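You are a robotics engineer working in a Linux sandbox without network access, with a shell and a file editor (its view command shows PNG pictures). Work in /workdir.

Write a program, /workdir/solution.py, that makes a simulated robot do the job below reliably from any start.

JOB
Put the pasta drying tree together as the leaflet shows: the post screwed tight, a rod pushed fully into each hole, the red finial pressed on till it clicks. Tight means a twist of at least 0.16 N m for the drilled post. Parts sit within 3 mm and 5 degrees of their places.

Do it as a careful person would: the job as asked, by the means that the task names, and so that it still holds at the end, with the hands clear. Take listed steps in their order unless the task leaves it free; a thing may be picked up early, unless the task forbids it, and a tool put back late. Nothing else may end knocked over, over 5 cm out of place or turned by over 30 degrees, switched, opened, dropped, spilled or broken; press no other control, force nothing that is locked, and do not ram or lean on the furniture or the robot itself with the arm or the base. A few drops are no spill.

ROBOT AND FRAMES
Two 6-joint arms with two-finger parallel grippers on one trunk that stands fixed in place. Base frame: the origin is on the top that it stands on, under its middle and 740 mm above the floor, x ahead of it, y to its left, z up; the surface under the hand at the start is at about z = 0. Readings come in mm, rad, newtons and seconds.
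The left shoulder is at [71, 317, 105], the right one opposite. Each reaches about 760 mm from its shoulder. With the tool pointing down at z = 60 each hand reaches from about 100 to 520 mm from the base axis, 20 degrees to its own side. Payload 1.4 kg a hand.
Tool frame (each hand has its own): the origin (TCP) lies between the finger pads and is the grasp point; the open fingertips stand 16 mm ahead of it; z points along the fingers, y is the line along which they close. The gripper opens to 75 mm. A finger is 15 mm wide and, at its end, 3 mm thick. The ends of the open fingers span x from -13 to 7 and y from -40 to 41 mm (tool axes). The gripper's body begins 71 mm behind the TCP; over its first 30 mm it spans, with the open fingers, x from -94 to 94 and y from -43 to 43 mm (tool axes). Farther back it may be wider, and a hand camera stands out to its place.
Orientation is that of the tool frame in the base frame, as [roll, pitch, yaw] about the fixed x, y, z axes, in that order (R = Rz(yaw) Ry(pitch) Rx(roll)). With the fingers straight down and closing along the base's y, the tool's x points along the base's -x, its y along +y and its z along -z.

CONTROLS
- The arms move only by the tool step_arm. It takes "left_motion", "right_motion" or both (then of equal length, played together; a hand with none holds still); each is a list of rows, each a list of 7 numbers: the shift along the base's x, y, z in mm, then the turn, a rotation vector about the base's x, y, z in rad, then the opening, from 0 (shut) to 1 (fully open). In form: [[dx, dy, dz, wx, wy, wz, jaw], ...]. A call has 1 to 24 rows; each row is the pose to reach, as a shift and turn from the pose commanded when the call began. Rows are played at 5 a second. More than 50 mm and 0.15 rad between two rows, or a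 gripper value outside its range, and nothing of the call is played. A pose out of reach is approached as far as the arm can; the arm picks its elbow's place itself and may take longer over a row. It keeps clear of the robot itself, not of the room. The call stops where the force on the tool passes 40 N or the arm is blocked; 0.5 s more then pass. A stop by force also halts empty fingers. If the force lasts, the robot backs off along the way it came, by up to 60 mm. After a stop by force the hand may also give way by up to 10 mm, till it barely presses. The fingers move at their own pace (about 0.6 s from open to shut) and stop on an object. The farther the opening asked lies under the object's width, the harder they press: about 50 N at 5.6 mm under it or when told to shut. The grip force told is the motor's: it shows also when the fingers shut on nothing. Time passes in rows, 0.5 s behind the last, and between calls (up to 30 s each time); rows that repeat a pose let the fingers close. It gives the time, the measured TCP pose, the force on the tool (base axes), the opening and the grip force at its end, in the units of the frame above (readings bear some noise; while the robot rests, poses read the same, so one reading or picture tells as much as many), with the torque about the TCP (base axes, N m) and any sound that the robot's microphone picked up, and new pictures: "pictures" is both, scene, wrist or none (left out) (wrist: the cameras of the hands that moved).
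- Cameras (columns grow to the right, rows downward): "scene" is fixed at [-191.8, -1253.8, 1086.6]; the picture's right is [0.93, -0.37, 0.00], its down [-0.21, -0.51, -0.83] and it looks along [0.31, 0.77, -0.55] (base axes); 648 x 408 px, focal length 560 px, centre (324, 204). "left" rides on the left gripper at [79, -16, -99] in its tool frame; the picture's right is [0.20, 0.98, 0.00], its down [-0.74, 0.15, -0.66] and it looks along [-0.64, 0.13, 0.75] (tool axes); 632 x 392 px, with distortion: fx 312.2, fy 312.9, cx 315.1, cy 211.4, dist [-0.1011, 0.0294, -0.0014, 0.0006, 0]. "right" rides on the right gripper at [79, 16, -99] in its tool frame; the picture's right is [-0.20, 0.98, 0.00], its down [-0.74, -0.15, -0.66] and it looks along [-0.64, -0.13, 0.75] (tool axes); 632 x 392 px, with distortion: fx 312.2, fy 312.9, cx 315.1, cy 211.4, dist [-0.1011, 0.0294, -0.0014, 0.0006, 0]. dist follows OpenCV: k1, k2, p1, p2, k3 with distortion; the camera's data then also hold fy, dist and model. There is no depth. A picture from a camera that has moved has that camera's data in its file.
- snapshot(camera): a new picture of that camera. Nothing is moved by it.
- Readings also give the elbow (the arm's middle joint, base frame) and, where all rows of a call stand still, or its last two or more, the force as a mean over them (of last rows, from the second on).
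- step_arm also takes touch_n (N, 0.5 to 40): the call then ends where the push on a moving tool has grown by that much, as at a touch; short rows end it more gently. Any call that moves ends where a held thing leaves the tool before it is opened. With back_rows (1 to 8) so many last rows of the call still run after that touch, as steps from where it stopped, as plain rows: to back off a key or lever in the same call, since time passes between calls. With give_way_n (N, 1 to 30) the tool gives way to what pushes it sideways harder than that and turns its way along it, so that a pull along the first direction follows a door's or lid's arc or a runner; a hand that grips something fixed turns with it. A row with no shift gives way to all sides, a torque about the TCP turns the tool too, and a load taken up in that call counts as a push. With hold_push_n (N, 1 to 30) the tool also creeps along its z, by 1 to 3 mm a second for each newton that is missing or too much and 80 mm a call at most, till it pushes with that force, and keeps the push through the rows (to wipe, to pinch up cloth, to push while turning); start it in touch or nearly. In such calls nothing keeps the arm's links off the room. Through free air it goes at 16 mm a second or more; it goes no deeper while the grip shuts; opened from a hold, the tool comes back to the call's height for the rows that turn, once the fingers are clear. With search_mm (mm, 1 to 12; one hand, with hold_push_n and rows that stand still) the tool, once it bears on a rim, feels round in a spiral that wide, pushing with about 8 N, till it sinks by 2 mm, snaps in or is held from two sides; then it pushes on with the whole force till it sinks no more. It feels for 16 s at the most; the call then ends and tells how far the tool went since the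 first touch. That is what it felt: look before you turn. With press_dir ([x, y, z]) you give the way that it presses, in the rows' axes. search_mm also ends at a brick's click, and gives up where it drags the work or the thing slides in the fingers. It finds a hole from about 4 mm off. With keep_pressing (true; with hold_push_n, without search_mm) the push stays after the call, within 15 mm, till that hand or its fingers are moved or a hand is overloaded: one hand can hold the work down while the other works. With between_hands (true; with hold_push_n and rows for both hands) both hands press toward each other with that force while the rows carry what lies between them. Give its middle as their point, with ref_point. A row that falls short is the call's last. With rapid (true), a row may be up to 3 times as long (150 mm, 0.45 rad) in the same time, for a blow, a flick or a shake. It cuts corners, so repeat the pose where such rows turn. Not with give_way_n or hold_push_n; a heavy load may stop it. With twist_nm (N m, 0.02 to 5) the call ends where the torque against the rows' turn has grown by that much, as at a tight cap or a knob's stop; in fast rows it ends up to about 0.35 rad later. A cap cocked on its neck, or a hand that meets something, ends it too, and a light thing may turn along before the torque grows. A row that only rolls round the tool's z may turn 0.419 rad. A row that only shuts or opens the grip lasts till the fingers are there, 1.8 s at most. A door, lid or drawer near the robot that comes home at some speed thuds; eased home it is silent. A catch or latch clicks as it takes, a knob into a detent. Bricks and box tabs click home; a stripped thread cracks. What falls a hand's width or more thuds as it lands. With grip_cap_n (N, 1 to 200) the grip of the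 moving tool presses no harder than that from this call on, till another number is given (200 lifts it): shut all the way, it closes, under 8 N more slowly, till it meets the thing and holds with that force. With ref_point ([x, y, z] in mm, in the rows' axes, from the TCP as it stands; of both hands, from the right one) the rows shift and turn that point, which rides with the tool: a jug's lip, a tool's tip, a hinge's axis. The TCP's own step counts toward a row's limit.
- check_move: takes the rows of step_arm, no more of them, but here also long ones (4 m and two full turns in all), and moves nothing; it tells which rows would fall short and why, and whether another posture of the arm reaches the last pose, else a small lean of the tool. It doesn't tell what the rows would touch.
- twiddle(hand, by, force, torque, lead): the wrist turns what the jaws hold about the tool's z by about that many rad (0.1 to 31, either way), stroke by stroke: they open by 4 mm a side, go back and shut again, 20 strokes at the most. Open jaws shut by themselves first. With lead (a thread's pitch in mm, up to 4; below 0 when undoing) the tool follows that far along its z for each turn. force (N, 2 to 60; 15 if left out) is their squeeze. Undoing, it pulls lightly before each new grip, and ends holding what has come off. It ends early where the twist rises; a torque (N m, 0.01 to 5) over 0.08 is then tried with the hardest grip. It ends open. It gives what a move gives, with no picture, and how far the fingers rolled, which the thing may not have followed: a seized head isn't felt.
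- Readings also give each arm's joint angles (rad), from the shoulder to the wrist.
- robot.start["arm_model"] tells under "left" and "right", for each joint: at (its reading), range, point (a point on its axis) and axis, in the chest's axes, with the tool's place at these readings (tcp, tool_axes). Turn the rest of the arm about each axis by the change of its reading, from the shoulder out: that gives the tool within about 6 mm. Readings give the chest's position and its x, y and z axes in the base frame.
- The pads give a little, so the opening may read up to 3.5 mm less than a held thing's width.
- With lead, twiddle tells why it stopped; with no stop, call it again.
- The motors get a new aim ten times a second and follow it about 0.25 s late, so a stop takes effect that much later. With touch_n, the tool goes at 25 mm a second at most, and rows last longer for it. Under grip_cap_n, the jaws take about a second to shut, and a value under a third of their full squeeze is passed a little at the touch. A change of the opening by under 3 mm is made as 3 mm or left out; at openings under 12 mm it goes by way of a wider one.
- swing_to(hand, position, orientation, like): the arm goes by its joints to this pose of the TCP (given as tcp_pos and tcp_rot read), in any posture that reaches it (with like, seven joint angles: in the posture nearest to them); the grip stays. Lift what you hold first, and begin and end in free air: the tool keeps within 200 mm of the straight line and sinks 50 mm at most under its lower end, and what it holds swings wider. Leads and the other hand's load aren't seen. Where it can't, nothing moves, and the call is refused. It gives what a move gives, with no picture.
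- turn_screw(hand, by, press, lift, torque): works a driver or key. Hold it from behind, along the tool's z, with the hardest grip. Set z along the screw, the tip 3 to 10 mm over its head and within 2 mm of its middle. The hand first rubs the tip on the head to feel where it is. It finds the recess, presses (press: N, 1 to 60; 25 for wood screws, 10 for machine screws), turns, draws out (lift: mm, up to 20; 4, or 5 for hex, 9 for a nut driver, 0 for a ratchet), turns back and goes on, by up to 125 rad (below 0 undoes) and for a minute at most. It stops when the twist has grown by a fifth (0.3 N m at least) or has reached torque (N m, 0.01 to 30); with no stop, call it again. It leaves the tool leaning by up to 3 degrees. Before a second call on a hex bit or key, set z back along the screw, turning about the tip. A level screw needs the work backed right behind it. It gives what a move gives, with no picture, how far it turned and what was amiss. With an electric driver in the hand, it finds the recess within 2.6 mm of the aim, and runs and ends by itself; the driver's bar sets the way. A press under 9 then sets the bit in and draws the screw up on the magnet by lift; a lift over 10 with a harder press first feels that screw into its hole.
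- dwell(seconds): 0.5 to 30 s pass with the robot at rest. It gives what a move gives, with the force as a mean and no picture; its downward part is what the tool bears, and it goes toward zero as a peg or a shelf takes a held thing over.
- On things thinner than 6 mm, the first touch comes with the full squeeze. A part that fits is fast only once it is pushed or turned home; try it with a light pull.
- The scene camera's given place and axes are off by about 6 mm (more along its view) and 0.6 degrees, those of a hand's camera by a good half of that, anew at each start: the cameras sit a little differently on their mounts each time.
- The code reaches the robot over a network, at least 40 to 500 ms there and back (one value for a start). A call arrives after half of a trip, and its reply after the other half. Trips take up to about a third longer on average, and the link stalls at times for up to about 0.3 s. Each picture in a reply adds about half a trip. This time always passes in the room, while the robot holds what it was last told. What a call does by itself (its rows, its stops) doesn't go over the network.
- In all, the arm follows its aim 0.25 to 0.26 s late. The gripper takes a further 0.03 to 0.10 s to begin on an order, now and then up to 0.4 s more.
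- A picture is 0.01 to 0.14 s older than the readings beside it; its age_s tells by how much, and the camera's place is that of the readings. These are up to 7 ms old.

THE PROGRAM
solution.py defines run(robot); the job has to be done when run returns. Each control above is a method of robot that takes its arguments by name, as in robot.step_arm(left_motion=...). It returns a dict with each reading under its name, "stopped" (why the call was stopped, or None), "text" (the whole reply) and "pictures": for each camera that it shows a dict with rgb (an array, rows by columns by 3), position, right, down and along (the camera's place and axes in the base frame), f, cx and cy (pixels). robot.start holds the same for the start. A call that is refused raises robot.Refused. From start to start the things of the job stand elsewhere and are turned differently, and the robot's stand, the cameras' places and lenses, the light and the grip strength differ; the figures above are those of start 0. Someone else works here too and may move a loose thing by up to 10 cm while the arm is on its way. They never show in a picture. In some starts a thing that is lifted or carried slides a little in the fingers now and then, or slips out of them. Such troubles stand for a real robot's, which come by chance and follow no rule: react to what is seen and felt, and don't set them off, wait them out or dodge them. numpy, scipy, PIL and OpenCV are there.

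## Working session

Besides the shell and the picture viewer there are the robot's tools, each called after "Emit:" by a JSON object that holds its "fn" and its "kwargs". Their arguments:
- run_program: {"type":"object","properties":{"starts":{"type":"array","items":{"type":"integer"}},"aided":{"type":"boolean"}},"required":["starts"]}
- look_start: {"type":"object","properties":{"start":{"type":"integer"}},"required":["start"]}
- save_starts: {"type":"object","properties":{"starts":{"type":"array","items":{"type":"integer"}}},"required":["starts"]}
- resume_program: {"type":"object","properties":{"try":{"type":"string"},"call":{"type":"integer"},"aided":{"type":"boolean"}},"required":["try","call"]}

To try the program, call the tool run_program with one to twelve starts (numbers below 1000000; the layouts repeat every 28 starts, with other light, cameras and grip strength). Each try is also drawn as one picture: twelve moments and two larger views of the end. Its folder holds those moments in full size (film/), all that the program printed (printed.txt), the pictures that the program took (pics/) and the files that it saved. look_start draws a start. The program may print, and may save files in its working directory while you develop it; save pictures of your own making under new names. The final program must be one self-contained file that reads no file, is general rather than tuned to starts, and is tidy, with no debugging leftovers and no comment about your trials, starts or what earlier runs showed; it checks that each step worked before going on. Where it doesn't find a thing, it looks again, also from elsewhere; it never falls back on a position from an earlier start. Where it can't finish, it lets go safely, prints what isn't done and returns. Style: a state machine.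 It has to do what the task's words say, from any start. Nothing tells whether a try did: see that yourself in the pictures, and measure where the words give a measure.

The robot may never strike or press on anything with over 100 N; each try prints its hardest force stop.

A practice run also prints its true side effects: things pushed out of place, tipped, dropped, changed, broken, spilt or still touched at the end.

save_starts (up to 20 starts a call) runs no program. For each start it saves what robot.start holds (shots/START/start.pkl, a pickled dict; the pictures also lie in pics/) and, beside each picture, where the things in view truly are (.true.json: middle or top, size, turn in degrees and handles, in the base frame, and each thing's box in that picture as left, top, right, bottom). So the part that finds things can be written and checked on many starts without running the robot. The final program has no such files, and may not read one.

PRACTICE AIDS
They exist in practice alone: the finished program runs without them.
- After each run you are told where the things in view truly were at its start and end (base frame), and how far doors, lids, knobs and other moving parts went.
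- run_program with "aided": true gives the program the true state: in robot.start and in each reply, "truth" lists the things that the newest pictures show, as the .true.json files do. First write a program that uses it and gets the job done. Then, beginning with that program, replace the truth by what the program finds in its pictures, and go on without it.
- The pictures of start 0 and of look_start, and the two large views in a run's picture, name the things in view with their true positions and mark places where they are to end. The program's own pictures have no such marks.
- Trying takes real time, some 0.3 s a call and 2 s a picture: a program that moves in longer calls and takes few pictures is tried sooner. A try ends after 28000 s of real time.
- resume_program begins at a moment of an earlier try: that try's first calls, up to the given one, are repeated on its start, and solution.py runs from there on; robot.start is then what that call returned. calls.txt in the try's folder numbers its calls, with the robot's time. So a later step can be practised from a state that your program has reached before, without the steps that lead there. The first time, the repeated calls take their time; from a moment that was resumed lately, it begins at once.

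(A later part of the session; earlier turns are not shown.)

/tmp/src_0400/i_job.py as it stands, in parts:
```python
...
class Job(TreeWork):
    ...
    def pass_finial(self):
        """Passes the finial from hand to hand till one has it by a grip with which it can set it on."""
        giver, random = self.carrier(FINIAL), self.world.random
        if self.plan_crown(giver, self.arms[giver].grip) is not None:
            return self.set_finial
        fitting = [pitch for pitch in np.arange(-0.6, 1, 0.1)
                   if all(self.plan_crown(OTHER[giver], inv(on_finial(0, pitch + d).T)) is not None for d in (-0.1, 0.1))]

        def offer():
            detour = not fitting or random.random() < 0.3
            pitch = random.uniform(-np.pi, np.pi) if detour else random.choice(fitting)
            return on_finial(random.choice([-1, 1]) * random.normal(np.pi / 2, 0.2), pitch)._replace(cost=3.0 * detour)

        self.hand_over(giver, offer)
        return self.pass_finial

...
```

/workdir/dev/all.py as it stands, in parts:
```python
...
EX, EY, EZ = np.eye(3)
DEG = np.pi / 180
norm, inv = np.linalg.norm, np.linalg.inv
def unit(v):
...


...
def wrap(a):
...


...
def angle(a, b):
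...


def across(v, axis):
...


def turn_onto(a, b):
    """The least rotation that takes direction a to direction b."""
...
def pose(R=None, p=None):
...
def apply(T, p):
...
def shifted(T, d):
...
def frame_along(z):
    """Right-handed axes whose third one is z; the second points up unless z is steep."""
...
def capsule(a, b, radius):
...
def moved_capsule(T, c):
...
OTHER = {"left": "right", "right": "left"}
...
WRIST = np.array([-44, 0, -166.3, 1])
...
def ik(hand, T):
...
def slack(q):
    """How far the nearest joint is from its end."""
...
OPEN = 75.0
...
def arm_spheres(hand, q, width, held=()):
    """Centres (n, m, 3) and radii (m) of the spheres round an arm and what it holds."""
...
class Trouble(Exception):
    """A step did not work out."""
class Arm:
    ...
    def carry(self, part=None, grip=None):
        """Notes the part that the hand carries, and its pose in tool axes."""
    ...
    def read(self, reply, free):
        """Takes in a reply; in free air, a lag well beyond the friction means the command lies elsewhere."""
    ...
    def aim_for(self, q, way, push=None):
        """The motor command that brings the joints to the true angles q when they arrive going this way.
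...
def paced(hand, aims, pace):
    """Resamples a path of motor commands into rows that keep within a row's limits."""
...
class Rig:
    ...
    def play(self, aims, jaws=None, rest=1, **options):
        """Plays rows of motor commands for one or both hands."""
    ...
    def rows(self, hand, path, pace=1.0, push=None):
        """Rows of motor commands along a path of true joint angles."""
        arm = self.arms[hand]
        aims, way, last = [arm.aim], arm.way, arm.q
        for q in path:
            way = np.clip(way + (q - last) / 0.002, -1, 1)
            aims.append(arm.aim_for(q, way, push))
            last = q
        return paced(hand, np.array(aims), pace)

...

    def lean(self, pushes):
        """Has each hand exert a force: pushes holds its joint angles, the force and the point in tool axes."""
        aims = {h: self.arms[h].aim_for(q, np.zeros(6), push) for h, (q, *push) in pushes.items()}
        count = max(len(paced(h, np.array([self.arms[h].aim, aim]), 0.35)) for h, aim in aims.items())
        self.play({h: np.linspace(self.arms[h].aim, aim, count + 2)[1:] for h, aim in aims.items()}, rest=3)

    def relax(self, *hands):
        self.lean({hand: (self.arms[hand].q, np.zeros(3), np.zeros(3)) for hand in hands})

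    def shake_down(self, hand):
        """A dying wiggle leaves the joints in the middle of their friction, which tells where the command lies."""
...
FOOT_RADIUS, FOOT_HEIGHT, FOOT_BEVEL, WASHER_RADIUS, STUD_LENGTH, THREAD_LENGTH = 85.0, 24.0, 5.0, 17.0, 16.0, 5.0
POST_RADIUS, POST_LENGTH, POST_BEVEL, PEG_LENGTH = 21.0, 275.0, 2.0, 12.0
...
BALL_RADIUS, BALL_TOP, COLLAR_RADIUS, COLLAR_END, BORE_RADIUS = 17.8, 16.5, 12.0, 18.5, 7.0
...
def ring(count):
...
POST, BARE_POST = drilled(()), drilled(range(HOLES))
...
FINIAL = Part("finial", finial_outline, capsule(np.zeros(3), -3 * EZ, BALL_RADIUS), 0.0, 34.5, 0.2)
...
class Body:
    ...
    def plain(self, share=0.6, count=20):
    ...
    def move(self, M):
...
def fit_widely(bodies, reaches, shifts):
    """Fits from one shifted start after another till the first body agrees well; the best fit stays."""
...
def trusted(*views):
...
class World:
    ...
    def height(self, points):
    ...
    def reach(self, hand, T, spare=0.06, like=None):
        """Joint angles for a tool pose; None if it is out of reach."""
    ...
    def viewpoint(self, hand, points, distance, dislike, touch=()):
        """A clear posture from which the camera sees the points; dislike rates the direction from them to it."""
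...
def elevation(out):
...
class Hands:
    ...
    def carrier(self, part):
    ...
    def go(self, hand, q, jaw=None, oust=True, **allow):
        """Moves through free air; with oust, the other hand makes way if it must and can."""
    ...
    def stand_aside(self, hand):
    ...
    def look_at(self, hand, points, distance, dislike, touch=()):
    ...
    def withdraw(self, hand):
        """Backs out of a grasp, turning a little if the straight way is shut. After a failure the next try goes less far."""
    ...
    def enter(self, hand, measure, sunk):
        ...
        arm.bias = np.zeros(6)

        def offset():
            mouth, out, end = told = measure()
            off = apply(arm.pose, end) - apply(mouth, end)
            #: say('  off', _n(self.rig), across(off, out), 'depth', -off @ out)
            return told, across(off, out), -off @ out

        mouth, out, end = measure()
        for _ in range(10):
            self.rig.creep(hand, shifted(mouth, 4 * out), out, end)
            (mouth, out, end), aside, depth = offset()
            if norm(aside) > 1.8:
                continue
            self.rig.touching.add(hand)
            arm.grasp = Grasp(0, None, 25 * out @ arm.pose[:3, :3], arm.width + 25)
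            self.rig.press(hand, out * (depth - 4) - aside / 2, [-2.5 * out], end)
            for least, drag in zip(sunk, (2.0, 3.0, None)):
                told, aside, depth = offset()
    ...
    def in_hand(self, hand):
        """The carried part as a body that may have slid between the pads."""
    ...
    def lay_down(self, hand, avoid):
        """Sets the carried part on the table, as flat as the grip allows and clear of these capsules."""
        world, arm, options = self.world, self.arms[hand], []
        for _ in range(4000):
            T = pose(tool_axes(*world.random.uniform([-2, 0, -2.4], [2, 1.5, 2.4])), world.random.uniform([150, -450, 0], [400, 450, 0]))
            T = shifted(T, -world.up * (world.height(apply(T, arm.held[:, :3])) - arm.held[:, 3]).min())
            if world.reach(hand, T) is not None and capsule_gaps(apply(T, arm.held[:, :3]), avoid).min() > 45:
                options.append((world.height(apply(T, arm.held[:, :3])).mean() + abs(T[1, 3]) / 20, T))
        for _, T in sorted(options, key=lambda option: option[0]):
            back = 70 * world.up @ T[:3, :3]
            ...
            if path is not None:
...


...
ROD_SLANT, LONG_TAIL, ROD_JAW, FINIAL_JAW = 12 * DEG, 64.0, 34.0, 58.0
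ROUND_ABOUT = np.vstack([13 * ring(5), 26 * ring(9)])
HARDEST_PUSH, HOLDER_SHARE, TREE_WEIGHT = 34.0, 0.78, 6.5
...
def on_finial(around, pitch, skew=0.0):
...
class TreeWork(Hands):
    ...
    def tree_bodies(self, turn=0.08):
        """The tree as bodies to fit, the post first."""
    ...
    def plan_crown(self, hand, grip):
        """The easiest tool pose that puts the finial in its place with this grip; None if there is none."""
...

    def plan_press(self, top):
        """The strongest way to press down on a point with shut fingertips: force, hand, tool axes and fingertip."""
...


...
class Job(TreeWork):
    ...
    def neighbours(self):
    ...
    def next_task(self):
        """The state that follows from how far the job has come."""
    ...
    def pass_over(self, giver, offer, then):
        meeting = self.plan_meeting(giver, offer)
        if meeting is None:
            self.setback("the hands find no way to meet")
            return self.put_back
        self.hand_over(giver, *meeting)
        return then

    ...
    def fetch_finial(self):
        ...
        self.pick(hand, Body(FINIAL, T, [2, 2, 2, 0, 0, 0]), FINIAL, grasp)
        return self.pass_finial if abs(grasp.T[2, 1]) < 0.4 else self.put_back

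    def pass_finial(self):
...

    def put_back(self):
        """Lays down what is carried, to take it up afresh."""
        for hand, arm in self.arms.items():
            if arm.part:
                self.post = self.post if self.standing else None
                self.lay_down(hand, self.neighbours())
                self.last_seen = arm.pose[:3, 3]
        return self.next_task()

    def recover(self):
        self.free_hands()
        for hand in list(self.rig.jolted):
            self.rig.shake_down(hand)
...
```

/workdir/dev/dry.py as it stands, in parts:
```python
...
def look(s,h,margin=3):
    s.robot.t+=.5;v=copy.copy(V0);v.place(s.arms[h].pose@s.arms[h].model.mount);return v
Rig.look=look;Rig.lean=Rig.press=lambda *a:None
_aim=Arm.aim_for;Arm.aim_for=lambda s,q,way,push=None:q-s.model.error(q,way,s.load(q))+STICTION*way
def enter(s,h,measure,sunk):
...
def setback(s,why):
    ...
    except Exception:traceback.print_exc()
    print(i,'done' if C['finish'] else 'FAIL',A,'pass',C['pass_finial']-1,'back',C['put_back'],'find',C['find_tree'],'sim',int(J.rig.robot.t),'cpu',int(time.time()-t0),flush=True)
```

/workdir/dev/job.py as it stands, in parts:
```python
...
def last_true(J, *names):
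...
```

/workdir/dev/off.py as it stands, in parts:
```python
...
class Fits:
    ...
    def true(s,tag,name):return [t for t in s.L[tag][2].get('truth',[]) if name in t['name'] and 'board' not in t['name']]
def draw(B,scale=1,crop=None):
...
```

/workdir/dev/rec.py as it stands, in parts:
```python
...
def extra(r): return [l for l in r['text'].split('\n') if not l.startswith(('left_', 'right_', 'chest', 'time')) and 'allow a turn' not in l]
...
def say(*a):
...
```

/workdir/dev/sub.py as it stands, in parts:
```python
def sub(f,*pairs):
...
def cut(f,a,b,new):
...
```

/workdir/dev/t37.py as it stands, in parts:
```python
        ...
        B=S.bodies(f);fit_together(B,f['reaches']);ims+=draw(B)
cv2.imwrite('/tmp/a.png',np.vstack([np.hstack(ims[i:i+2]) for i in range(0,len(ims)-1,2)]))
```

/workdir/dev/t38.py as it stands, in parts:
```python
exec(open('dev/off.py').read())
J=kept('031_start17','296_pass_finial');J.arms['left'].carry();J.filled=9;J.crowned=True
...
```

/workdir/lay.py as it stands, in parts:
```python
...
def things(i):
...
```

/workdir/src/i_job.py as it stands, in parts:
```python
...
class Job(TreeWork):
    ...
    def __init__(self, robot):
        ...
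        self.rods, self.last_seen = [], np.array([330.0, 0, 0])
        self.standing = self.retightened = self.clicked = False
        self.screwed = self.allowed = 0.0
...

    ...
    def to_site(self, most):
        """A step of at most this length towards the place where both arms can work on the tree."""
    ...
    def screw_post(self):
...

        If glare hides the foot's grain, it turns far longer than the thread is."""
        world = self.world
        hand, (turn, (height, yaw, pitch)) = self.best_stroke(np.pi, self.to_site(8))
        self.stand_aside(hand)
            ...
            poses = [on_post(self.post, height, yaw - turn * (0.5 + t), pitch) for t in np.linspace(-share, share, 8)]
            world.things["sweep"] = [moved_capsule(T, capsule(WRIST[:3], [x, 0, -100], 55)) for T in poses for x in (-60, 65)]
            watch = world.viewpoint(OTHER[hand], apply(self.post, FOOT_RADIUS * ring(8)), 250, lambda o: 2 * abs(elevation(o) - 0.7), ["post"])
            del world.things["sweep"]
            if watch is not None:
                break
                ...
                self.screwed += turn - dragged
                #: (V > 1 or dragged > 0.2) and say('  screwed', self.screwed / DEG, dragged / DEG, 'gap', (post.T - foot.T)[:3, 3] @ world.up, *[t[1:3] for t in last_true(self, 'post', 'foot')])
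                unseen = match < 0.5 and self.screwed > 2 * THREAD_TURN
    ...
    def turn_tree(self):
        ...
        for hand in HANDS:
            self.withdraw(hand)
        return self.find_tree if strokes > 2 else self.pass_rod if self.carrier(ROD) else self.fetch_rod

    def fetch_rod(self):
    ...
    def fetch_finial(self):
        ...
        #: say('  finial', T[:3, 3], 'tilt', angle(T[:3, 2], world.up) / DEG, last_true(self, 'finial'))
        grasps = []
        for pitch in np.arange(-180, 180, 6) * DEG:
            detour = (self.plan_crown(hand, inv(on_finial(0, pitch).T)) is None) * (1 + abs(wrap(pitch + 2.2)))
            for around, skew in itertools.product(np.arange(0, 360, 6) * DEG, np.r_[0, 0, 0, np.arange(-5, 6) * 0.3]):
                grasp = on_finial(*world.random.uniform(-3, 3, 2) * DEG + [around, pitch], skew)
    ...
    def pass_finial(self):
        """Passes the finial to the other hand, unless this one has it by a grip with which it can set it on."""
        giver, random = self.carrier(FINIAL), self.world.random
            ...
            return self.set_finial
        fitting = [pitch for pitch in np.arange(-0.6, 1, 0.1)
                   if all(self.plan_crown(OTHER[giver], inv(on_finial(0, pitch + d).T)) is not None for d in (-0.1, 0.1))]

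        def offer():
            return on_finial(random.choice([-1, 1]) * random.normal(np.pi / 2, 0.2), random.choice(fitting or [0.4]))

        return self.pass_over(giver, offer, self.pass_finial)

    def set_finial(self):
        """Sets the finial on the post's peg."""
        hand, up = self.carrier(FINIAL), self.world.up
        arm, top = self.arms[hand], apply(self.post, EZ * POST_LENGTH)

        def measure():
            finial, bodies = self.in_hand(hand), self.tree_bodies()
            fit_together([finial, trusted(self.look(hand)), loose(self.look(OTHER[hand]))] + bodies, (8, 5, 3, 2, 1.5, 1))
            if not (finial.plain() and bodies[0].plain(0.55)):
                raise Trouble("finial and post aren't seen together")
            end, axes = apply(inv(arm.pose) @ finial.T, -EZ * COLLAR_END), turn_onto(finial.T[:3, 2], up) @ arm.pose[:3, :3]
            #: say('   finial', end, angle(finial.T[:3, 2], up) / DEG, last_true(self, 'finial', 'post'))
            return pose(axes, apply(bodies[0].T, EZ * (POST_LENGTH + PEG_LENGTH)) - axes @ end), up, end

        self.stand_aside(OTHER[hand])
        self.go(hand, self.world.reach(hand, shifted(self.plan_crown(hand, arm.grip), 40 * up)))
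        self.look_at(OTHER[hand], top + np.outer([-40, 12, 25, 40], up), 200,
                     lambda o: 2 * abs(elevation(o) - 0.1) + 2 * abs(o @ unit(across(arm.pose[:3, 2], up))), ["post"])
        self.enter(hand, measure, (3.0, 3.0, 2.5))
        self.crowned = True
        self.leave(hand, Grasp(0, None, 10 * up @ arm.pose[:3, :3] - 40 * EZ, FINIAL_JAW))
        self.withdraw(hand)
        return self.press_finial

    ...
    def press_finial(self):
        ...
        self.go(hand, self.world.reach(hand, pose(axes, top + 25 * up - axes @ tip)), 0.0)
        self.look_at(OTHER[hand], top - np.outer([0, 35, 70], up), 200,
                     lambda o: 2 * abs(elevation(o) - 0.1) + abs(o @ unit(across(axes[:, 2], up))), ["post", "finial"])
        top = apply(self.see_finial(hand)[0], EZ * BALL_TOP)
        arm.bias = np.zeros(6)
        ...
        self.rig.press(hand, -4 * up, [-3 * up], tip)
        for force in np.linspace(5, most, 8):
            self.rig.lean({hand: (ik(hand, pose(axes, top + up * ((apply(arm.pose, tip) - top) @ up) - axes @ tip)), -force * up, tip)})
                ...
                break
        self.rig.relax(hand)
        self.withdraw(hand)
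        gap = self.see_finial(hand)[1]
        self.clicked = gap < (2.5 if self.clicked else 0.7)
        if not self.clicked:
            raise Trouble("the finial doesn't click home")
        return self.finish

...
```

```bash
cd /workdir && python3 - <<'E'
exec(open('dev/sub.py').read())
sub('c','''    def lean(self, pushes):
        """Has each hand exert a force: pushes holds its joint angles, the force and the point in tool axes."""
        aims = {h: self.arms[h].aim_for(q, np.zeros(6), push) for h, (q, *push) in pushes.items()}
        count = max(len(paced(h, np.array([self.arms[h].aim, aim]), 0.35)) for h, aim in aims.items())
        self.play({h: np.linspace(self.arms[h].aim, aim, count + 2)[1:] for h, aim in aims.items()}, rest=3)
''','''    def lean(self, pushes):
        """Has each hand exert a force: pushes holds its joint angles, the force and the point in tool axes."""
        aims = {h: self.arms[h].aim_for(q, np.zeros(6), push) for h, (q, *push) in pushes.items()}
        count = max(len(paced(h, np.array([self.arms[h].aim, aim]), 0.35)) for h, aim in aims.items())
        self.play({h: np.linspace(self.arms[h].aim, aim, count + 2)[1:] for h, aim in aims.items()}, rest=3)

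    def heave(self, pushes):
        """Like lean, but for a moment only, in which the arms can give more than they can keep up."""
        self.play({h: [self.arms[h].aim_for(q, np.zeros(6), push)] * HEAVE_ROWS + [self.arms[h].aim] for h, (q, *push) in pushes.items()}, rapid=True)
''')
sub('h','''    def plan_press(self, top):''','''    def crowning_pitches(self, hand):
        """The pitches of the grips with which this hand can set the finial on, with something to spare."""
        fits = [self.plan_crown(hand, inv(on_finial(0, pitch).T)) is not None for pitch in PITCHES]
        return PITCHES[ndimage.binary_erosion(fits)]

    def watching_place(self, hand, poses, *sight):
        """A viewpoint that leaves the other hand room for these poses; None if there is none."""
        self.world.things["sweep"] = [moved_capsule(T, capsule(WRIST[:3], [x, 0, -100], 55)) for T in poses for x in (-60, 65)]
        watch = self.world.viewpoint(hand, *sight)
        del self.world.things["sweep"]
        return watch

    def plan_press(self, top):''','''ROUND_ABOUT =''','''PITCHES, GIVING_PITCH, UPRIGHT_PITCH = np.arange(-180, 180, 7.2) * DEG, -125 * DEG, 55 * DEG
ROUND_ABOUT =''')
sub('g','world.random.uniform([150, -450, 0], [400, 450, 0])','world.random.uniform([220, -450, 0], [420, 450, 0])',
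'''        mouth, out, end = measure()
        for _ in range(10):
''','''        mouth, out, end = measure()
        for _ in range(8):
''','''            self.withdraw(hand)
        raise Trouble(f"the {arm.part.name} doesn't find''','''            self.withdraw(hand)
            mouth, out, end = measure()
        raise Trouble(f"the {arm.part.name} doesn't find''')
sub('i','''            world.things["sweep"] = [moved_capsule(T, capsule(WRIST[:3], [x, 0, -100], 55)) for T in poses for x in (-60, 65)]
            watch = world.viewpoint(OTHER[hand], apply(self.post, FOOT_RADIUS * ring(8)), 250, lambda o: 2 * abs(elevation(o) - 0.7), ["post"])
            del world.things["sweep"]
''','''            watch = self.watching_place(OTHER[hand], poses, apply(self.post, FOOT_RADIUS * ring(8)), 250,
                                        lambda o: 2 * abs(elevation(o) - 0.7), ["post"])
''','''        world = self.world
        hand, (turn,''','''        hand, (turn,''',"[:3, 3] @ world.up, *[t[1:3]","[:3, 3] @ self.world.up, *[t[1:3]",
'''        grasps = []
        for pitch in np.arange(-180, 180, 6) * DEG:
            detour = (self.plan_crown(hand, inv(on_finial(0, pitch).T)) is None) * (1 + abs(wrap(pitch + 2.2)))
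''','''        grasps, direct = [], self.crowning_pitches(hand)
        for pitch in PITCHES:
            detour = (pitch not in direct) * min(1 + 2 * abs(wrap(pitch - GIVING_PITCH)), 2 + 2 * abs(pitch - UPRIGHT_PITCH))
''','''        """Passes the finial to the other hand, unless this one has it by a grip with which it can set it on."""''',
'''        """Passes the finial from hand to hand till one has it by a grip with which it can set it on.

        Such a grip is best taken from a hand that holds it from below."""''',
'''        fitting = [pitch for pitch in np.arange(-0.6, 1, 0.1)
                   if all(self.plan_crown(OTHER[giver], inv(on_finial(0, pitch + d).T)) is not None for d in (-0.1, 0.1))]

        def offer():
            return on_finial(random.choice([-1, 1]) * random.normal(np.pi / 2, 0.2), random.choice(fitting or [0.4]))
''','''        pitches = np.r_[self.crowning_pitches(OTHER[giver]), GIVING_PITCH + np.linspace(-0.25, 0.25, 4)]

        def offer():
            pitch = random.choice(pitches)
            return on_finial(random.choice([-1, 1]) * random.normal(np.pi / 2, 0.2), pitch)._replace(cost=3.0 * (pitch < -1))
''')
s=open('src/i_job.py').read().replace('to_site(8)','to_site(12)');open('src/i_job.py','w').write(s)
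cut('i','    def set_finial(self):','        self.crowned = True\n','''    def set_finial(self):
        """Sets the finial on the post's peg. Its place in the hand is measured while the post doesn't hide it."""
        hand, up = self.carrier(FINIAL), self.world.up
        arm, top = self.arms[hand], EZ * (POST_LENGTH + PEG_LENGTH)

        def measure():
            view, finial, bodies = self.look(hand), self.in_hand(hand), self.tree_bodies()
            if (finial.T[:3, 3] - apply(self.post, top)) @ up > COLLAR_END + 15:
                fit_widely([finial, trusted(view)], (6, 3, 2, 1.5, 1), 4 * ring(6) @ frame_along(arm.pose[:3, 1]).T)
                if not finial.plain():
                    raise Trouble("the finial isn't seen in the hand")
                arm.carry(FINIAL, inv(arm.pose) @ finial.T)
            fit_widely(bodies + [trusted(view)], (10, 6, 3, 2, 1.5, 1), np.outer([-6, 6], up))
            if not bodies[0].plain():
                raise Trouble("the post's top isn't seen")
            end, axes = apply(arm.grip, -EZ * COLLAR_END), turn_onto(finial.T[:3, 2], up) @ arm.pose[:3, :3]
            #: V > 1 and say('   finial', end, angle(finial.T[:3, 2], up) / DEG, *[t[1:] for t in last_true(self, 'finial', 'post')])
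            return pose(axes, apply(bodies[0].T, top) - axes @ end), up, end

        self.stand_aside(OTHER[hand])
        self.go(hand, self.world.reach(hand, shifted(self.plan_crown(hand, arm.grip), 40 * up)))
        self.enter(hand, measure, (5.0, 4.0, 3.0))
''')
sub('i','''        self.look_at(OTHER[hand], top - np.outer([0, 35, 70], up), 200,
                     lambda o: 2 * abs(elevation(o) - 0.1) + abs(o @ unit(across(axes[:, 2], up))), ["post", "finial"])
''','''        poses = [shifted(arm.pose, -depth * up) for depth in (0, 70, 140)]
        self.go(OTHER[hand], self.watching_place(OTHER[hand], poses, top - np.outer([0, 35, 70], up), 230,
                                                 lambda o: 2 * abs(elevation(o) - 0.1), ["post", "finial"]), OPEN, False)
''')
cut('i','        for force in np.linspace(5, most, 8):','        self.rig.relax(hand)\n        self.withdraw(hand)\n        gap','''        efforts = [(self.rig.lean, share) for share in np.linspace(0.3, 1, 6)] + [(self.rig.heave, share) for share in (1.2, 1.4, 1.6)]
        #: efforts = [(self.rig.lean, .25), (self.rig.lean, .4)] + [(self.rig.heave, s) for s in np.arange(.55, 1.2, .1)] + efforts[2:] + [(self.rig.heave, 1.8)]
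        for exert, share in efforts:
            sunk = up * ((apply(arm.pose, tip) - top) @ up)
            try:
                exert({hand: (ik(hand, pose(axes, top + sunk - axes @ tip)), -share * most * up, tip)})
            finally:
                self.heard |= any(sound in self.rig.reply["text"] for sound in ("snap", "click"))
            #: say('   press', exert.__name__, share * most, apply(arm.pose, tip) - top, extra(self.rig.reply)); continue
            if self.heard:
                break
''')
sub('i','''        self.clicked = gap < (2.5 if self.clicked else 0.7)
        if not self.clicked:
''','''        self.clicked, self.heard = gap < (2.5 if self.heard else 0.3), False
        if not self.clicked:
''','self.retightened = self.clicked = False','self.retightened = self.heard = self.clicked = False')
E
grep -n "def cut" -A6 dev/sub.py; sed -n '/self.enter(hand, measure, (5.0/,+6p' src/i_job.py; sed -n '/if self.heard:/,+9p' src/i_job.py; sed -i 's/^Rig.look=look;Rig.lean=Rig.press=/Rig.look=look;Rig.heave=Rig.lean=Rig.press=/' dev/dry.py; timeout 560 ./dry 31 35 45 59 2>&1 | tail -20
```

```text
11:def cut(f,a,b,new):
12-    import glob
13-    p=glob.glob(f'/workdir/src/{f}_*.py')[0];s=open(p).read();i=s.index(a);j=s.index(b,i);open(p,'w').write(s[:i]+new+s[j:])
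        self.enter(hand, measure, (5.0, 4.0, 3.0))
        self.crowned = True
        self.leave(hand, Grasp(0, None, 10 * up @ arm.pose[:3, :3] - 40 * EZ, FINIAL_JAW))
        self.withdraw(hand)
        return self.press_finial

    def see_finial(self, hand):
            if self.heard:
                break
        self.rig.relax(hand)
        self.withdraw(hand)
        gap = self.see_finial(hand)[1]
        self.clicked, self.heard = gap < (2.5 if self.heard else 0.3), False
        if not self.clicked:
            raise Trouble("the finial doesn't click home")
        return self.finish

1 The tree is put together.
1 35 done [] pass 1 back 0 find 2 sim 450 cpu 13
1 The tree is put together.
1 31 done [] pass 1 back 0 find 3 sim 500 cpu 13
1 The tree is put together.
1 59 done [] pass 1 back 0 find 3 sim 507 cpu 13
1    ! fetch_finial 9 the finial is out of reach [('fetch_finial', 2461)]
2    ! fetch_finial 9 the left arm finds no way [('fetch_finial', 2462), ('pick', 1707), ('go', 1609), ('follow', 674)]
1 Not done: the finial isn't pressed on.
1 45 FAIL [] pass -1 back 31 find 4 sim 2575 cpu 211
```

```bash
cd /workdir && python3 - <<'E'
exec(open('dev/sub.py').read())
sub('g','''        arm = self.arms[hand]
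        self.go(hand, self.world.reach(hand, seen.T @ grasp.T @ pose(p=grasp.back), 0.0), grasp.jaw, floor=35)
''','''        arm, q = self.arms[hand], ik(hand, seen.T @ grasp.T @ pose(p=grasp.back))
        centres, radii = arm_spheres(hand, q, OPEN)
        self.go(hand, q, grasp.jaw, floor=min(35, (self.world.height(centres) - radii).min()))
''')
sub('i','''        return self.pass_finial if abs(grasp.T[2, 1]) < 0.4 else self.put_back
''','''        return self.pass_finial if abs(grasp.T[2, 1]) < 0.4 else self.grip_afresh
''','''        if meeting is None:
            self.setback("the hands find no way to meet")
            return self.put_back
''','''        if meeting is None:
            return self.grip_afresh
''','''    def put_back(self):
        """Lays down what is carried, to take it up afresh."""
        for hand, arm in self.arms.items():
            if arm.part:
                self.post = self.post if self.standing else None
                self.lay_down(hand, self.neighbours())
                self.last_seen = arm.pose[:3, 3]
        return self.next_task()
''','''    def put_back(self):
        for hand, arm in self.arms.items():
            if arm.part:
                self.post = self.post if self.standing else None
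                self.lay_down(hand, self.neighbours())
                self.last_seen = arm.pose[:3, 3]

    def grip_afresh(self):
        self.setback("the grip is of no use")
        self.put_back()
        return self.next_task()
''')
E
sed -i "s/C\['put_back'\]/C['grip_afresh']/" dev/dry.py
(OMP_NUM_THREADS=1 nohup bash -c "for i in 3 45 17 19 0 7 28 30 33 36 39 42 56 58 61 64 67 70 73 4 12 25; do timeout 400 python3 dev/dry.py \$i; done" > /tmp/dry.txt 2>&1 &) ; python3 build.py dev/job.py 1800 V=2 SKIP_RODS=1 HEAVE_ROWS=1
```

```text
(no output)
```

Emit:
{"fn": "run_program", "kwargs": {"starts": [12,17,7], "aided": true}}

```text
start 12: the program ran to its end; ended at 905 s after 435 calls; force stops 0; side effects: none; picture: runs/032_start12/film.png
truly, at the start (base frame, mm): pasta tree foot middle [250.0, 204.0, 20.0], turned 43.0 degrees; beech rod middle [313.0, 433.0, 24.0], turned 24.0 degrees; beech rod middle [295.0, 474.0, 24.0], turned 24.0 degrees; beech rod middle [276.0, 515.0, 24.0], turned 24.0 degrees; beech rod middle [257.0, 556.0, 24.0], turned 24.0 degrees; beech rod middle [239.0, 597.0, 24.0], turned 24.0 degrees; beech rod middle [254.0, -86.0, 24.0], turned -2.0 degrees; beech rod middle [252.0, -131.0, 24.0], turned -2.0 degrees; beech rod middle [250.0, -176.0, 24.0], turned -2.0 degrees; beech rod middle [249.0, -221.0, 24.0], turned -2.0 degrees; drilled post middle [299.0, -21.0, 35.0], turned -92.0 degrees; red finial middle [285.0, 665.0, 26.0], turned -153.0 degrees; yellow t-shirt middle [498.0, 199.0, 32.0], its own corners (two of the hem, then the upper outer ends) [[419.0, 195.0, 1.0], [491.0, 203.0, 1.0], [547.0, 101.0, 1.0], [443.0, 276.0, 1.0]], the middle of its top edge [582.0, 177.0, 5.0],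 21% lying open; right rod board middle [292.0, -117.0, 18.0], turned -92.0 degrees; pasta tree leaflet middle [575.0, -134.0, 133.0], turned -90.0 degrees; left rod board middle [309.0, 540.0, 12.0], turned -66.0 degrees
truly, at the end (base frame, mm): pasta tree foot middle [302.0, 191.0, 20.0], turned 26.0 degrees; beech rod middle [313.0, 433.0, 24.0], turned 24.0 degrees; beech rod middle [295.0, 474.0, 24.0], turned 24.0 degrees; beech rod middle [276.0, 515.0, 24.0], turned 24.0 degrees; beech rod middle [257.0, 556.0, 24.0], turned 24.0 degrees; beech rod middle [239.0, 597.0, 24.0], turned 24.0 degrees; beech rod middle [254.0, -86.0, 24.0], turned -2.0 degrees; drilled post middle [302.0, 191.0, 168.0], turned -33.0 degrees; red finial middle [302.0, 191.0, 317.0], turned -149.0 degrees; left rod board middle [309.0, 540.0, 12.0], turned -66.0 degrees; yellow t-shirt middle [498.0, 199.0, 32.0], its own corners (two of the hem, then the upper outer ends) [[419.0, 195.0, 1.0], [491.0, 203.0, 1.0], [547.0, 101.0, 1.0], [443.0, 276.0, 1.0]], the middle of its top edge [582.0, 177.0, 5.0], 21% lying open; right rod board middle [292.0, -117.0, 18.0], turned -92.0 degrees
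Trouble: the post doesn't find its seat.
Trouble: the post doesn't find its seat.
Trouble: the post's top isn't seen.
Trouble: the post's top isn't seen.
Trouble: the post's top isn't seen.
Trouble: the post's top isn't seen.
The tree is put together.

start 17: the program ran to its end; ended at 841 s after 393 calls; force stops 0; side effects: none; picture: runs/032_start17/film.png
truly, at the start (base frame, mm): pasta tree foot middle [317.0, 214.0, 20.0], turned 60.0 degrees; beech rod middle [400.0, 407.0, 24.0], turned -6.0 degrees; beech rod middle [405.0, 452.0, 24.0], turned -6.0 degrees; beech rod middle [409.0, 496.0, 24.0], turned -6.0 degrees; beech rod middle [414.0, 541.0, 24.0], turned -6.0 degrees; beech rod middle [418.0, 586.0, 24.0], turned -6.0 degrees; beech rod middle [325.0, -98.0, 24.0], turned 1.0 degrees; beech rod middle [326.0, -143.0, 24.0], turned 1.0 degrees; beech rod middle [326.0, -188.0, 24.0], turned 1.0 degrees; beech rod middle [327.0, -233.0, 24.0], turned 1.0 degrees; drilled post middle [367.0, -31.0, 35.0], turned -89.0 degrees; red finial middle [693.0, 400.0, 18.0], turned 18.0 degrees; right rod board middle [365.0, -127.0, 18.0], turned -89.0 degrees; left rod board middle [450.0, 502.0, 12.0], turned -96.0 degrees; pasta tree leaflet middle [681.0, -146.0, 133.0], turned -90.0 degrees
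truly, at the end (base frame, mm): pasta tree foot middle [321.0, 172.0, 20.0], turned -57.0 degrees; beech rod middle [400.0, 407.0, 24.0], turned -6.0 degrees; beech rod middle [405.0, 452.0, 24.0], turned -6.0 degrees; beech rod middle [409.0, 496.0, 24.0], turned -6.0 degrees; beech rod middle [414.0, 541.0, 24.0], turned -6.0 degrees; beech rod middle [418.0, 586.0, 24.0], turned -6.0 degrees; beech rod middle [319.0, -107.0, 24.0], turned 3.0 degrees; beech rod middle [321.0, -152.0, 24.0], turned 3.0 degrees; drilled post middle [321.0, 172.0, 168.0], turned -151.0 degrees; red finial middle [290.0, 8.0, 18.0], turned 100.0 degrees; left rod board middle [450.0, 502.0, 12.0], turned -96.0 degrees; right rod board middle [360.0, -135.0, 18.0], turned -87.0 degrees
Trouble: the grip is of no use.
Trouble: the grip is of no use.
Trouble: the post's top isn't seen.
Trouble: the post's top isn't seen.
Trouble: the post's top isn't seen.
Trouble: the post's top isn't seen.
Trouble: the post's top isn't seen.
Trouble: the post's top isn't seen.
Not done: 9 rods aren't in; the finial isn't pressed on.

start 7: the program ran to its end; ended at 775 s after 362 calls; force stops 0; side effects: none; picture: runs/032_start7/film.png
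truly, at the start (base frame, mm): pasta tree foot middle [269.0, -92.0, 20.0], turned 44.0 degrees; beech rod middle [300.0, 156.0, 24.0], turned 0.0 degrees; beech rod middle [447.0, 343.0, 14.0], turned -70.0 degrees; beech rod middle [300.0, 246.0, 24.0], turned 0.0 degrees; beech rod middle [300.0, 291.0, 24.0], turned 0.0 degrees; beech rod middle [226.0, 361.0, 14.0], turned 15.0 degrees; beech rod middle [300.0, -346.0, 24.0], turned 0.0 degrees; beech rod middle [300.0, -391.0, 24.0], turned 0.0 degrees; beech rod middle [300.0, -436.0, 24.0], turned 0.0 degrees; beech rod middle [300.0, -481.0, 24.0], turned 0.0 degrees; drilled post middle [343.0, -279.0, 35.0], turned -90.0 degrees; red finial middle [174.0, 81.0, 18.0], turned 82.0 degrees; left rod board middle [340.0, 255.0, 12.0], turned -90.0 degrees; right rod board middle [340.0, -375.0, 18.0], turned -90.0 degrees; pasta tree leaflet middle [630.0, -430.0, 133.0], turned -90.0 degrees; yellow t-shirt middle [548.0, -51.0, 32.0], its own corners (two of the hem, then the upper outer ends) [[469.0, -55.0, 1.0], [541.0, -47.0, 1.0], [597.0, -149.0, 1.0], [493.0, 26.0, 1.0]], the middle of its top edge [632.0, -73.0, 5.0], 21% lying open
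truly, at the end (base frame, mm): pasta tree foot middle [274.0, -64.0, 20.0], turned -56.0 degrees; beech rod middle [300.0, 156.0, 24.0], turned 0.0 degrees; beech rod middle [447.0, 343.0, 14.0], turned -70.0 degrees; beech rod middle [300.0, 246.0, 24.0], turned 0.0 degrees; beech rod middle [300.0, 291.0, 24.0], turned 0.0 degrees; beech rod middle [226.0, 361.0, 14.0], turned 15.0 degrees; beech rod middle [300.0, -345.0, 24.0], turned 0.0 degrees; beech rod middle [300.0, -390.0, 24.0], turned 0.0 degrees; beech rod middle [300.0, -435.0, 24.0], turned 0.0 degrees; beech rod middle [300.0, -480.0, 24.0], turned 0.0 degrees; drilled post middle [274.0, -64.0, 168.0], turned -151.0 degrees; red finial middle [274.0, -64.0, 317.0], turned -48.0 degrees; right rod board middle [340.0, -374.0, 18.0], turned -90.0 degrees; left rod board middle [340.0, 255.0, 12.0], turned -90.0 degrees; pasta tree leaflet middle [630.0, -430.0, 133.0], turned -90.0 degrees
Trouble: the left hand missed the finial.
The tree is put together.
```

```bash
cd /workdir && for s in 12 17 7; do ./o 032_start$s | grep -v "^ screwed [0-9.]* -\?[0-9] " | sed 's/\[(\(set_\|pass_\|fetch_\).*//' | cut -c1-420 ; done; grep -v "^The tree" /tmp/dry.txt | cut -c1-150
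```

```text
== runs/032_start12
The tree is put together.
 found True True 9 [3076 3620]
> survey 54 t65 r109
 off112 [0.1,0.2,-0]:-3.85 [5,-3.2,-0.1]:15.09 [6.4,14.4,-0.1]:-17.41 [1.3,3.9,-0]:-6.08 [1.6,2.5,-0]:-8.93 [2.6,3.9,-0]:-10.06 [2.2,2.2,-0]:-7.45 [1.4,3.5,-0]:-7.58 [1,2.6,-0]:-7.18
 TROUBLE 112 the post doesnt find its seat 
 off158 [-0.2,2.7,-0]:-6.06 [2.4,1.5,-0]:-6.82 [1.3,2.2,-0]:-7.95 [1.2,2.7,-0]:-6.59 [2.4,5.7,-0]:-8.62 [1.9,4.1,-0]:-9.69 [1.6,2,-0]:-8.19 [0.8,2.6,-0]:-7.07
 TROUBLE 158 the post doesnt find its seat 
 off172 [1.1,0,-0]:-3.52 [0.7,-1,-0]:11.34
 grain -2 0.4 0.35 0.77
 grain 3 0.59 0.45 0.74
 screwed 1459.69 30 gap -0.87 ([302 191 20] 26) ([302 191 168] -33)
> screw_post 282 t548 r828
 finial [289.2 667.6 21.5] tilt 1.38 [(nial [285 665 26] -153 0)]
 TROUBLE 327 the posts top isnt seen 
 TROUBLE 335 the posts top isnt seen 
 TROUBLE 343 the posts top isnt seen 
 TROUBLE 351 the posts top isnt seen 
 finial [319.2 -2.8 21.8] tilt 83.25 [(nial [314 -6 26] 136 84)]
 finial [12.4 0.5 3.6] 3.41 ([302 191 168] -33 0) ([302 193 357] -147 2)
 finial [12.4 0.5 3.6] 0.11 ([302 191 168] -33 0) ([302 191 334] -147 2)
 off398 [0.4,0.1,-0]:-5.4
 finial [12.4 0.5 3.6] 0.81 ([302 191 168] -33 0) ([302 192 318] -147 1)
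 off400 [0.4,0.7,-0]:10.2
 press 22.14 left [6 -3 17.]
 gap [0 0.1 0.8] [(post [302 191 168] -33 0) (nial [302 191 318] -149 0)]
 press lean 5.54 [-0.1 1.3 -0.8] []
 press lean 8.86 [0.1 2.6 -0.2] []
 press heave 12.18 [-0.2 2.2 -0.4] []
 press heave 14.39 [-0.5 1.9 -1.2] [heard: snap]
 press heave 16.61 [0.2 3.1 -1.1] []
 press heave 18.82 [0.1 2.7 -1.1] []
 press heave 21.03 [-0.1 1.6 -0.9] []
 press heave 23.25 [-1 0.3 -1.2] []
 press heave 25.46 [-0.8 1.6 -1.4] []
 press lean 12.84 [-0.6 2.8 -0.2] []
 press lean 15.94 [-0.6 3 -0.6] []
 press lean 19.04 [-0.5 3.2 -1.6] []
 press lean 22.14 [0 3.2 -2.5] []
 press heave 26.57 [-0.1 3.3 -2.3] []
 press heave 31 [0.3 3.9 -2.5] []
 press heave 35.42 [0.5 4.2 -2.4] []
 press heave 39.85 [0.7 3.7 -2.2] []
 gap [-0.2 0 -0.5] [(post [302 191 168] -33 0) (nial [302 191 317] -149 0)]

> finish 435 t905 r1265
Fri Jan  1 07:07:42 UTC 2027
== runs/032_start17
Not done: 9 rods arent in; the finial isnt pressed on.
 found True True 9 [3431 3946]
> survey 54 t65 r101
 off113 [3.3,-1,-0]:-3.31 [-0.6,-0.4,0]:-4.52 [-4.6,2.5,0.1]:13.25 [5.5,6.7,-0.1]:-16.13 [0.3,2,-0]:-7.31 [1.8,1.3,-0]:-4.2 [2.2,2.3,-0]:-8.68 [1.6,1.3,-0]:-6.18 [-0.1,1.4,-0]:-4.66 [-3.9,2.4,0]:12.97
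 screwed 1527.09 60 gap -0.17 ([321 172 20] -57) ([321 172 168] -151)
> screw_post 244 t465 r610
 finial [691.3 411.3 10.8] tilt 100.57 [(nial [693 400 18] 18 101)]
 TROUBLE 263 the grip is of no use []
 finial [427.9 -11.6 21.7] tilt 63.85 [(nial [423 -19 26] 111 64)]
 TROUBLE 291 the grip is of no use []
 finial [279.7 16.9 16.3] tilt 100.71 [(nial [276 11 18] -75 101)]
 TROUBLE 322 the posts top isnt seen 
 TROUBLE 330 the posts top isnt seen 
 finial [272.2 34.9 17.6] tilt 62.14 [(nial [269 32 18] 13 64)]
 TROUBLE 364 the posts top isnt seen 
 TROUBLE 372 the posts top isnt seen 
 TROUBLE 380 the posts top isnt seen 
 TROUBLE 388 the posts top isnt seen 

> give_up 393 t840 r1039
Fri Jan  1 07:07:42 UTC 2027
== runs/032_start7
The tree is put together.
 found True True 9 [2911 4256]
> survey 54 t75 r110
 off91 [0.5,-3.1,0]:-1.87 [1.6,-4.2,-0]:-1.41 [-1.1,3.2,0]:-4.9 [-4.1,2.7,0]:-4.49 [2.2,0.4,-0]:-5.03 [1.4,-0.9,-0]:-3.83 [-1.9,2.1,0]:7.16
 screwed 87.13 16 gap 3.82 ([271 -76 20] 28) ([271 -76 172] -153)
 screwed 1487.63 72 gap -0.58 ([274 -64 20] -56) ([274 -64 168] -151)
> screw_post 219 t459 r562
 finial [175.2 76.4 15.6] tilt 0.05 [(nial [174 81 18] 82 0)]
 TROUBLE 256 the left hand missed the finial 
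 finial [12.6 -0.2 17.6] 0.68 ([274 -64 168] -151 0) ([276 -76 360] -50 1)
 finial [12.6 -0.2 17.6] 0.09 ([274 -64 168] -151 0) ([276 -68 331] -50 1)
 off285 [0.1,-0.3,-0]:-2.88
 finial [12.6 -0.2 17.6] 1.23 ([274 -64 168] -151 0) ([275 -67 329] -49 2)
 off287 [-0.3,-0.2,0]:-0.4
 finial [12.6 -0.2 17.6] 1.28 ([274 -64 168] -151 0) ([275 -67 329] -49 2)
 off289 [-0.1,-0.3,0]:-0.4
 finial [12.6 -0.2 17.6] 1.28 ([274 -64 168] -151 0) ([276 -67 329] -49 2)
 off291 [-0.2,-0.1,0]:-0.45
 finial [12.4 -0.3 17.9] 1.32 ([274 -64 168] -151 0) ([275 -67 356] -49 2)
 finial [12.4 -0.3 17.9] 0.15 ([274 -64 168] -151 0) ([275 -67 330] -49 1)
 off297 [-1,0.8,0]:-1.97
 finial [12.4 -0.3 17.9] 0.87 ([274 -64 168] -151 0) ([276 -68 329] -49 2)
 off299 [0.6,-2.2,-0]:-0.32
 finial [12.4 -0.3 17.9] 1.06 ([274 -63 168] -151 0) ([276 -67 329] -49 2)
 off301 [0.2,-1.2,0]:-0.46
 finial [12.4 -0.3 17.9] 1.04 ([274 -64 168] -151 0) ([275 -66 329] -48 2)
 off303 [-0.2,0.2,0]:-0.5
 finial [12.1 -0.2 18.5] 0.63 ([274 -64 168] -151 0) ([275 -65 354] -48 1)
 finial [12.1 -0.2 18.5] 0.35 ([274 -64 168] -151 0) ([275 -67 334] -49 2)
 off309 [-0.7,-0.6,0]:-5.34
 finial [12.1 -0.2 18.5] 1.55 ([274 -64 168] -151 0) ([274 -67 329] -48 2)
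 off311 [-0.6,-1.8,0]:-0.53
 finial [12.1 -0.2 18.5] 1.84 ([274 -64 168] -151 0) ([274 -67 329] -48 2)
 off313 [-0.6,-1.7,0]:-0.6
 finial [12.1 -0.2 18.5] 1.78 ([274 -64 168] -151 0) ([275 -67 329] -48 2)
 off315 [-0.5,-0.9,0]:-0.59
 finial [11.9 -0.2 18.6] 1.48 ([274 -64 168] -151 0) ([274 -67 355] -48 2)
 finial [11.9 -0.2 18.6] 0.23 ([274 -64 168] -151 0) ([278 -67 331] -48 2)
 off319 [2.3,-0.8,-0]:-2.95
 finial [11.9 -0.2 18.6] 0.08 ([274 -64 168] -151 0) ([275 -66 332] -48 2)
 off323 [0.2,-0,-0]:-3.94
 finial [11.9 -0.2 18.6] 0.5 ([274 -63 168] -151 0) ([273 -63 320] -47 2)
 off325 [-2.3,3,0]:8.41
 finial [11.9 -0.2 18.6] 0.72 ([274 -64 168] -151 0) ([273 -64 318] -47 2)
 off327 [-2.1,2.5,0]:10.29
 press 19.87 right [6 -3 17.]
 gap [-0.2 -0.1 1] [(post [274 -64 168] -151 0) (nial [274 -64 318] -47 0)]
 press lean 4.97 [-1.7 0.6 -1.1] []
 press lean 7.95 [-1.5 0.1 -1.1] []
 press heave 10.93 [-1.5 0.5 -1.1] []
 press heave 12.91 [-1.4 0.3 -1.1] []
 press heave 14.9 [-0.7 -0.1 -1.3] []
 press heave 16.89 [-1.2 -0.7 -1.9] [heard: snap]
 press heave 18.87 [-2.5 0.8 -2.2] []
 press heave 20.86 [-2.1 0.7 -2.3] []
 press heave 22.85 [-1.4 -0.3 -1.9] []
 press lean 11.52 [-1.8 -0.2 -2] []
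 press lean 14.31 [-2.4 0.5 -1.5] []
 press lean 17.09 [-1.7 -0.6 -1.7] []
 press lean 19.87 [-2.4 -0.7 -2.4] []
 press heave 23.84 [-2.4 -0.2 -2.1] []
 press heave 27.82 [-1.7 -0.6 -2.5] []
 press heave 31.79 [-2.2 0.8 -2.7] []
 press heave 35.76 [-3.3 1.6 -3.6] []
 gap [-0.2 -0.1 -0.3] [(post [274 -64 168] -151 0) (nial [274 -64 317] -48 0)]

> finish 362 t774 r974
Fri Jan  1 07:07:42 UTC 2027
3 done [28, 28, 28, 27, 27, 27, 27, 27, 27, 28] pass 1 back 0 find 3 sim 1279 cpu 48
   ! fetch_finial 9 the finial is out of reach [('fetch_finial', 2461)]
   ! grip_afresh 9 the grip is of no use []
   ! grip_afresh 9 the grip is of no use []
Not done: the finial isn't pressed on.
45 FAIL [] pass -1 back 2 find 3 sim 663 cpu 25
   ! fetch_finial 9 the finial is out of reach [('fetch_finial', 2461)]
   ! grip_afresh 9 the grip is of no use []
   ! grip_afresh 9 the grip is of no use []
Not done: the finial isn't pressed on.
17 FAIL [29, 29, 31, 27, 28, 28, 28, 28, 28, 28] pass 1 back 2 find 3 sim 1374 cpu 68
19 done [28, 28, 28, 30, 28, 28, 28, 28, 28, 28] pass 0 back 0 find 2 sim 1133 cpu 40
0 done [28, 28, 28, 28, 27, 27, 27, 27, 27, 28] pass 2 back 0 find 3 sim 1220 cpu 41
7 done [28, 28, 28, 28, 28, 28, 28, 28, 28, 28] pass 2 back 0 find 2 sim 1268 cpu 46
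28 done [] pass 0 back 0 find 3 sim 477 cpu 12
30 done [] pass 0 back 0 find 2 sim 432 cpu 11
33 done [] pass 0 back 0 find 3 sim 474 cpu 11
36 done [] pass 0 back 0 find 2 sim 425 cpu 11
39 done [] pass 0 back 0 find 3 sim 477 cpu 13
42 done [] pass 0 back 0 find 2 sim 377 cpu 10
56 done [] pass 1 back 0 find 3 sim 504 cpu 13
58 done [] pass 1 back 0 find 2 sim 450 cpu 11
61 done [] pass 1 back 0 find 3 sim 502 cpu 13
64 done [] pass 1 back 0 find 2 sim 449 cpu 13
67 done [] pass 1 back 0 find 3 sim 519 cpu 17
70 done [] pass 1 back 0 find 2 sim 404 cpu 13
   ! fetch_finial 9 the finial is out of reach [('fetch_finial', 2461)]
73 done [] pass 1 back 0 find 3 sim 655 cpu 23
4 done [28, 28, 28, 28, 28, 28, 28, 28, 28, 28] pass 2 back 0 find 2 sim 1257 cpu 44
12 done [29, 29, 31, 27, 27, 28, 28, 28, 28, 28] pass 2 back 0 find 2 sim 1125 cpu 37
25 done [28, 28, 30, 28, 28, 28, 28, 28, 28, 28] pass 2 back 0 find 3 sim 1232 cpu 37
```

```bash
cd /workdir && cat > dev/t39.py <<'E'
exec(open('dev/off.py').read())
ims=[]
for run,top,ns in (('032_start12',100,(73,88)),('032_start17',100,(79,)),('032_start7',92,(74,))):
  S=Fits(run)
  for f in S.F:
    if f['who']=='measure' and f['n']<top:
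        tr=S.true(f['pics'][1][0],'post')+S.true(f['pics'][1][0],'foot');T=f['T'];h,P=S.VW[f['pics'][0][0]][:2]
        G=inv(P)@T[1]
        print(f['n'],'%.2f/%d'%f['q'][0],'%.2f/%d'%f['q'][1],'est mid',apply(T[1],EZ*144)-T[0][:3,3]-[0,0,144],'true',np.subtract(*[t['centre'] for t in tr])-[0,0,148],'end',(T[1]-T[0])[:2,3],'foot',T[0][:3,3],'grip z %.1f'%inv(G)[2,3],'slack %.2f'%slack(ik(h,P)))
        if f['n'] in ns:
            B=S.bodies(f);B[1].part=POST
            for b,t in zip(B,T):b.move(t@inv(b.T))
            ims+=draw(B)[1:]
  print()
cv2.imwrite('/tmp/a.png',np.vstack([np.hstack(ims[i:i+2]) for i in range(0,len(ims)-1,2)]))
E
python3 dev/t39.py
```

```text
Traceback (most recent call last):
  File "/workdir/dev/t39.py", line 15, in <module>
    cv2.imwrite('/tmp/a.png',np.vstack([np.hstack(ims[i:i+2]) for i in range(0,len(ims)-1,2)]))
                             ~~~~~~~~~^^^^^^^^^^^^^^^^^^^^^^^^^^^^^^^^^^^^^^^^^^^^^^^^^^^^^^^^
ValueError: need at least one array to concatenate
```

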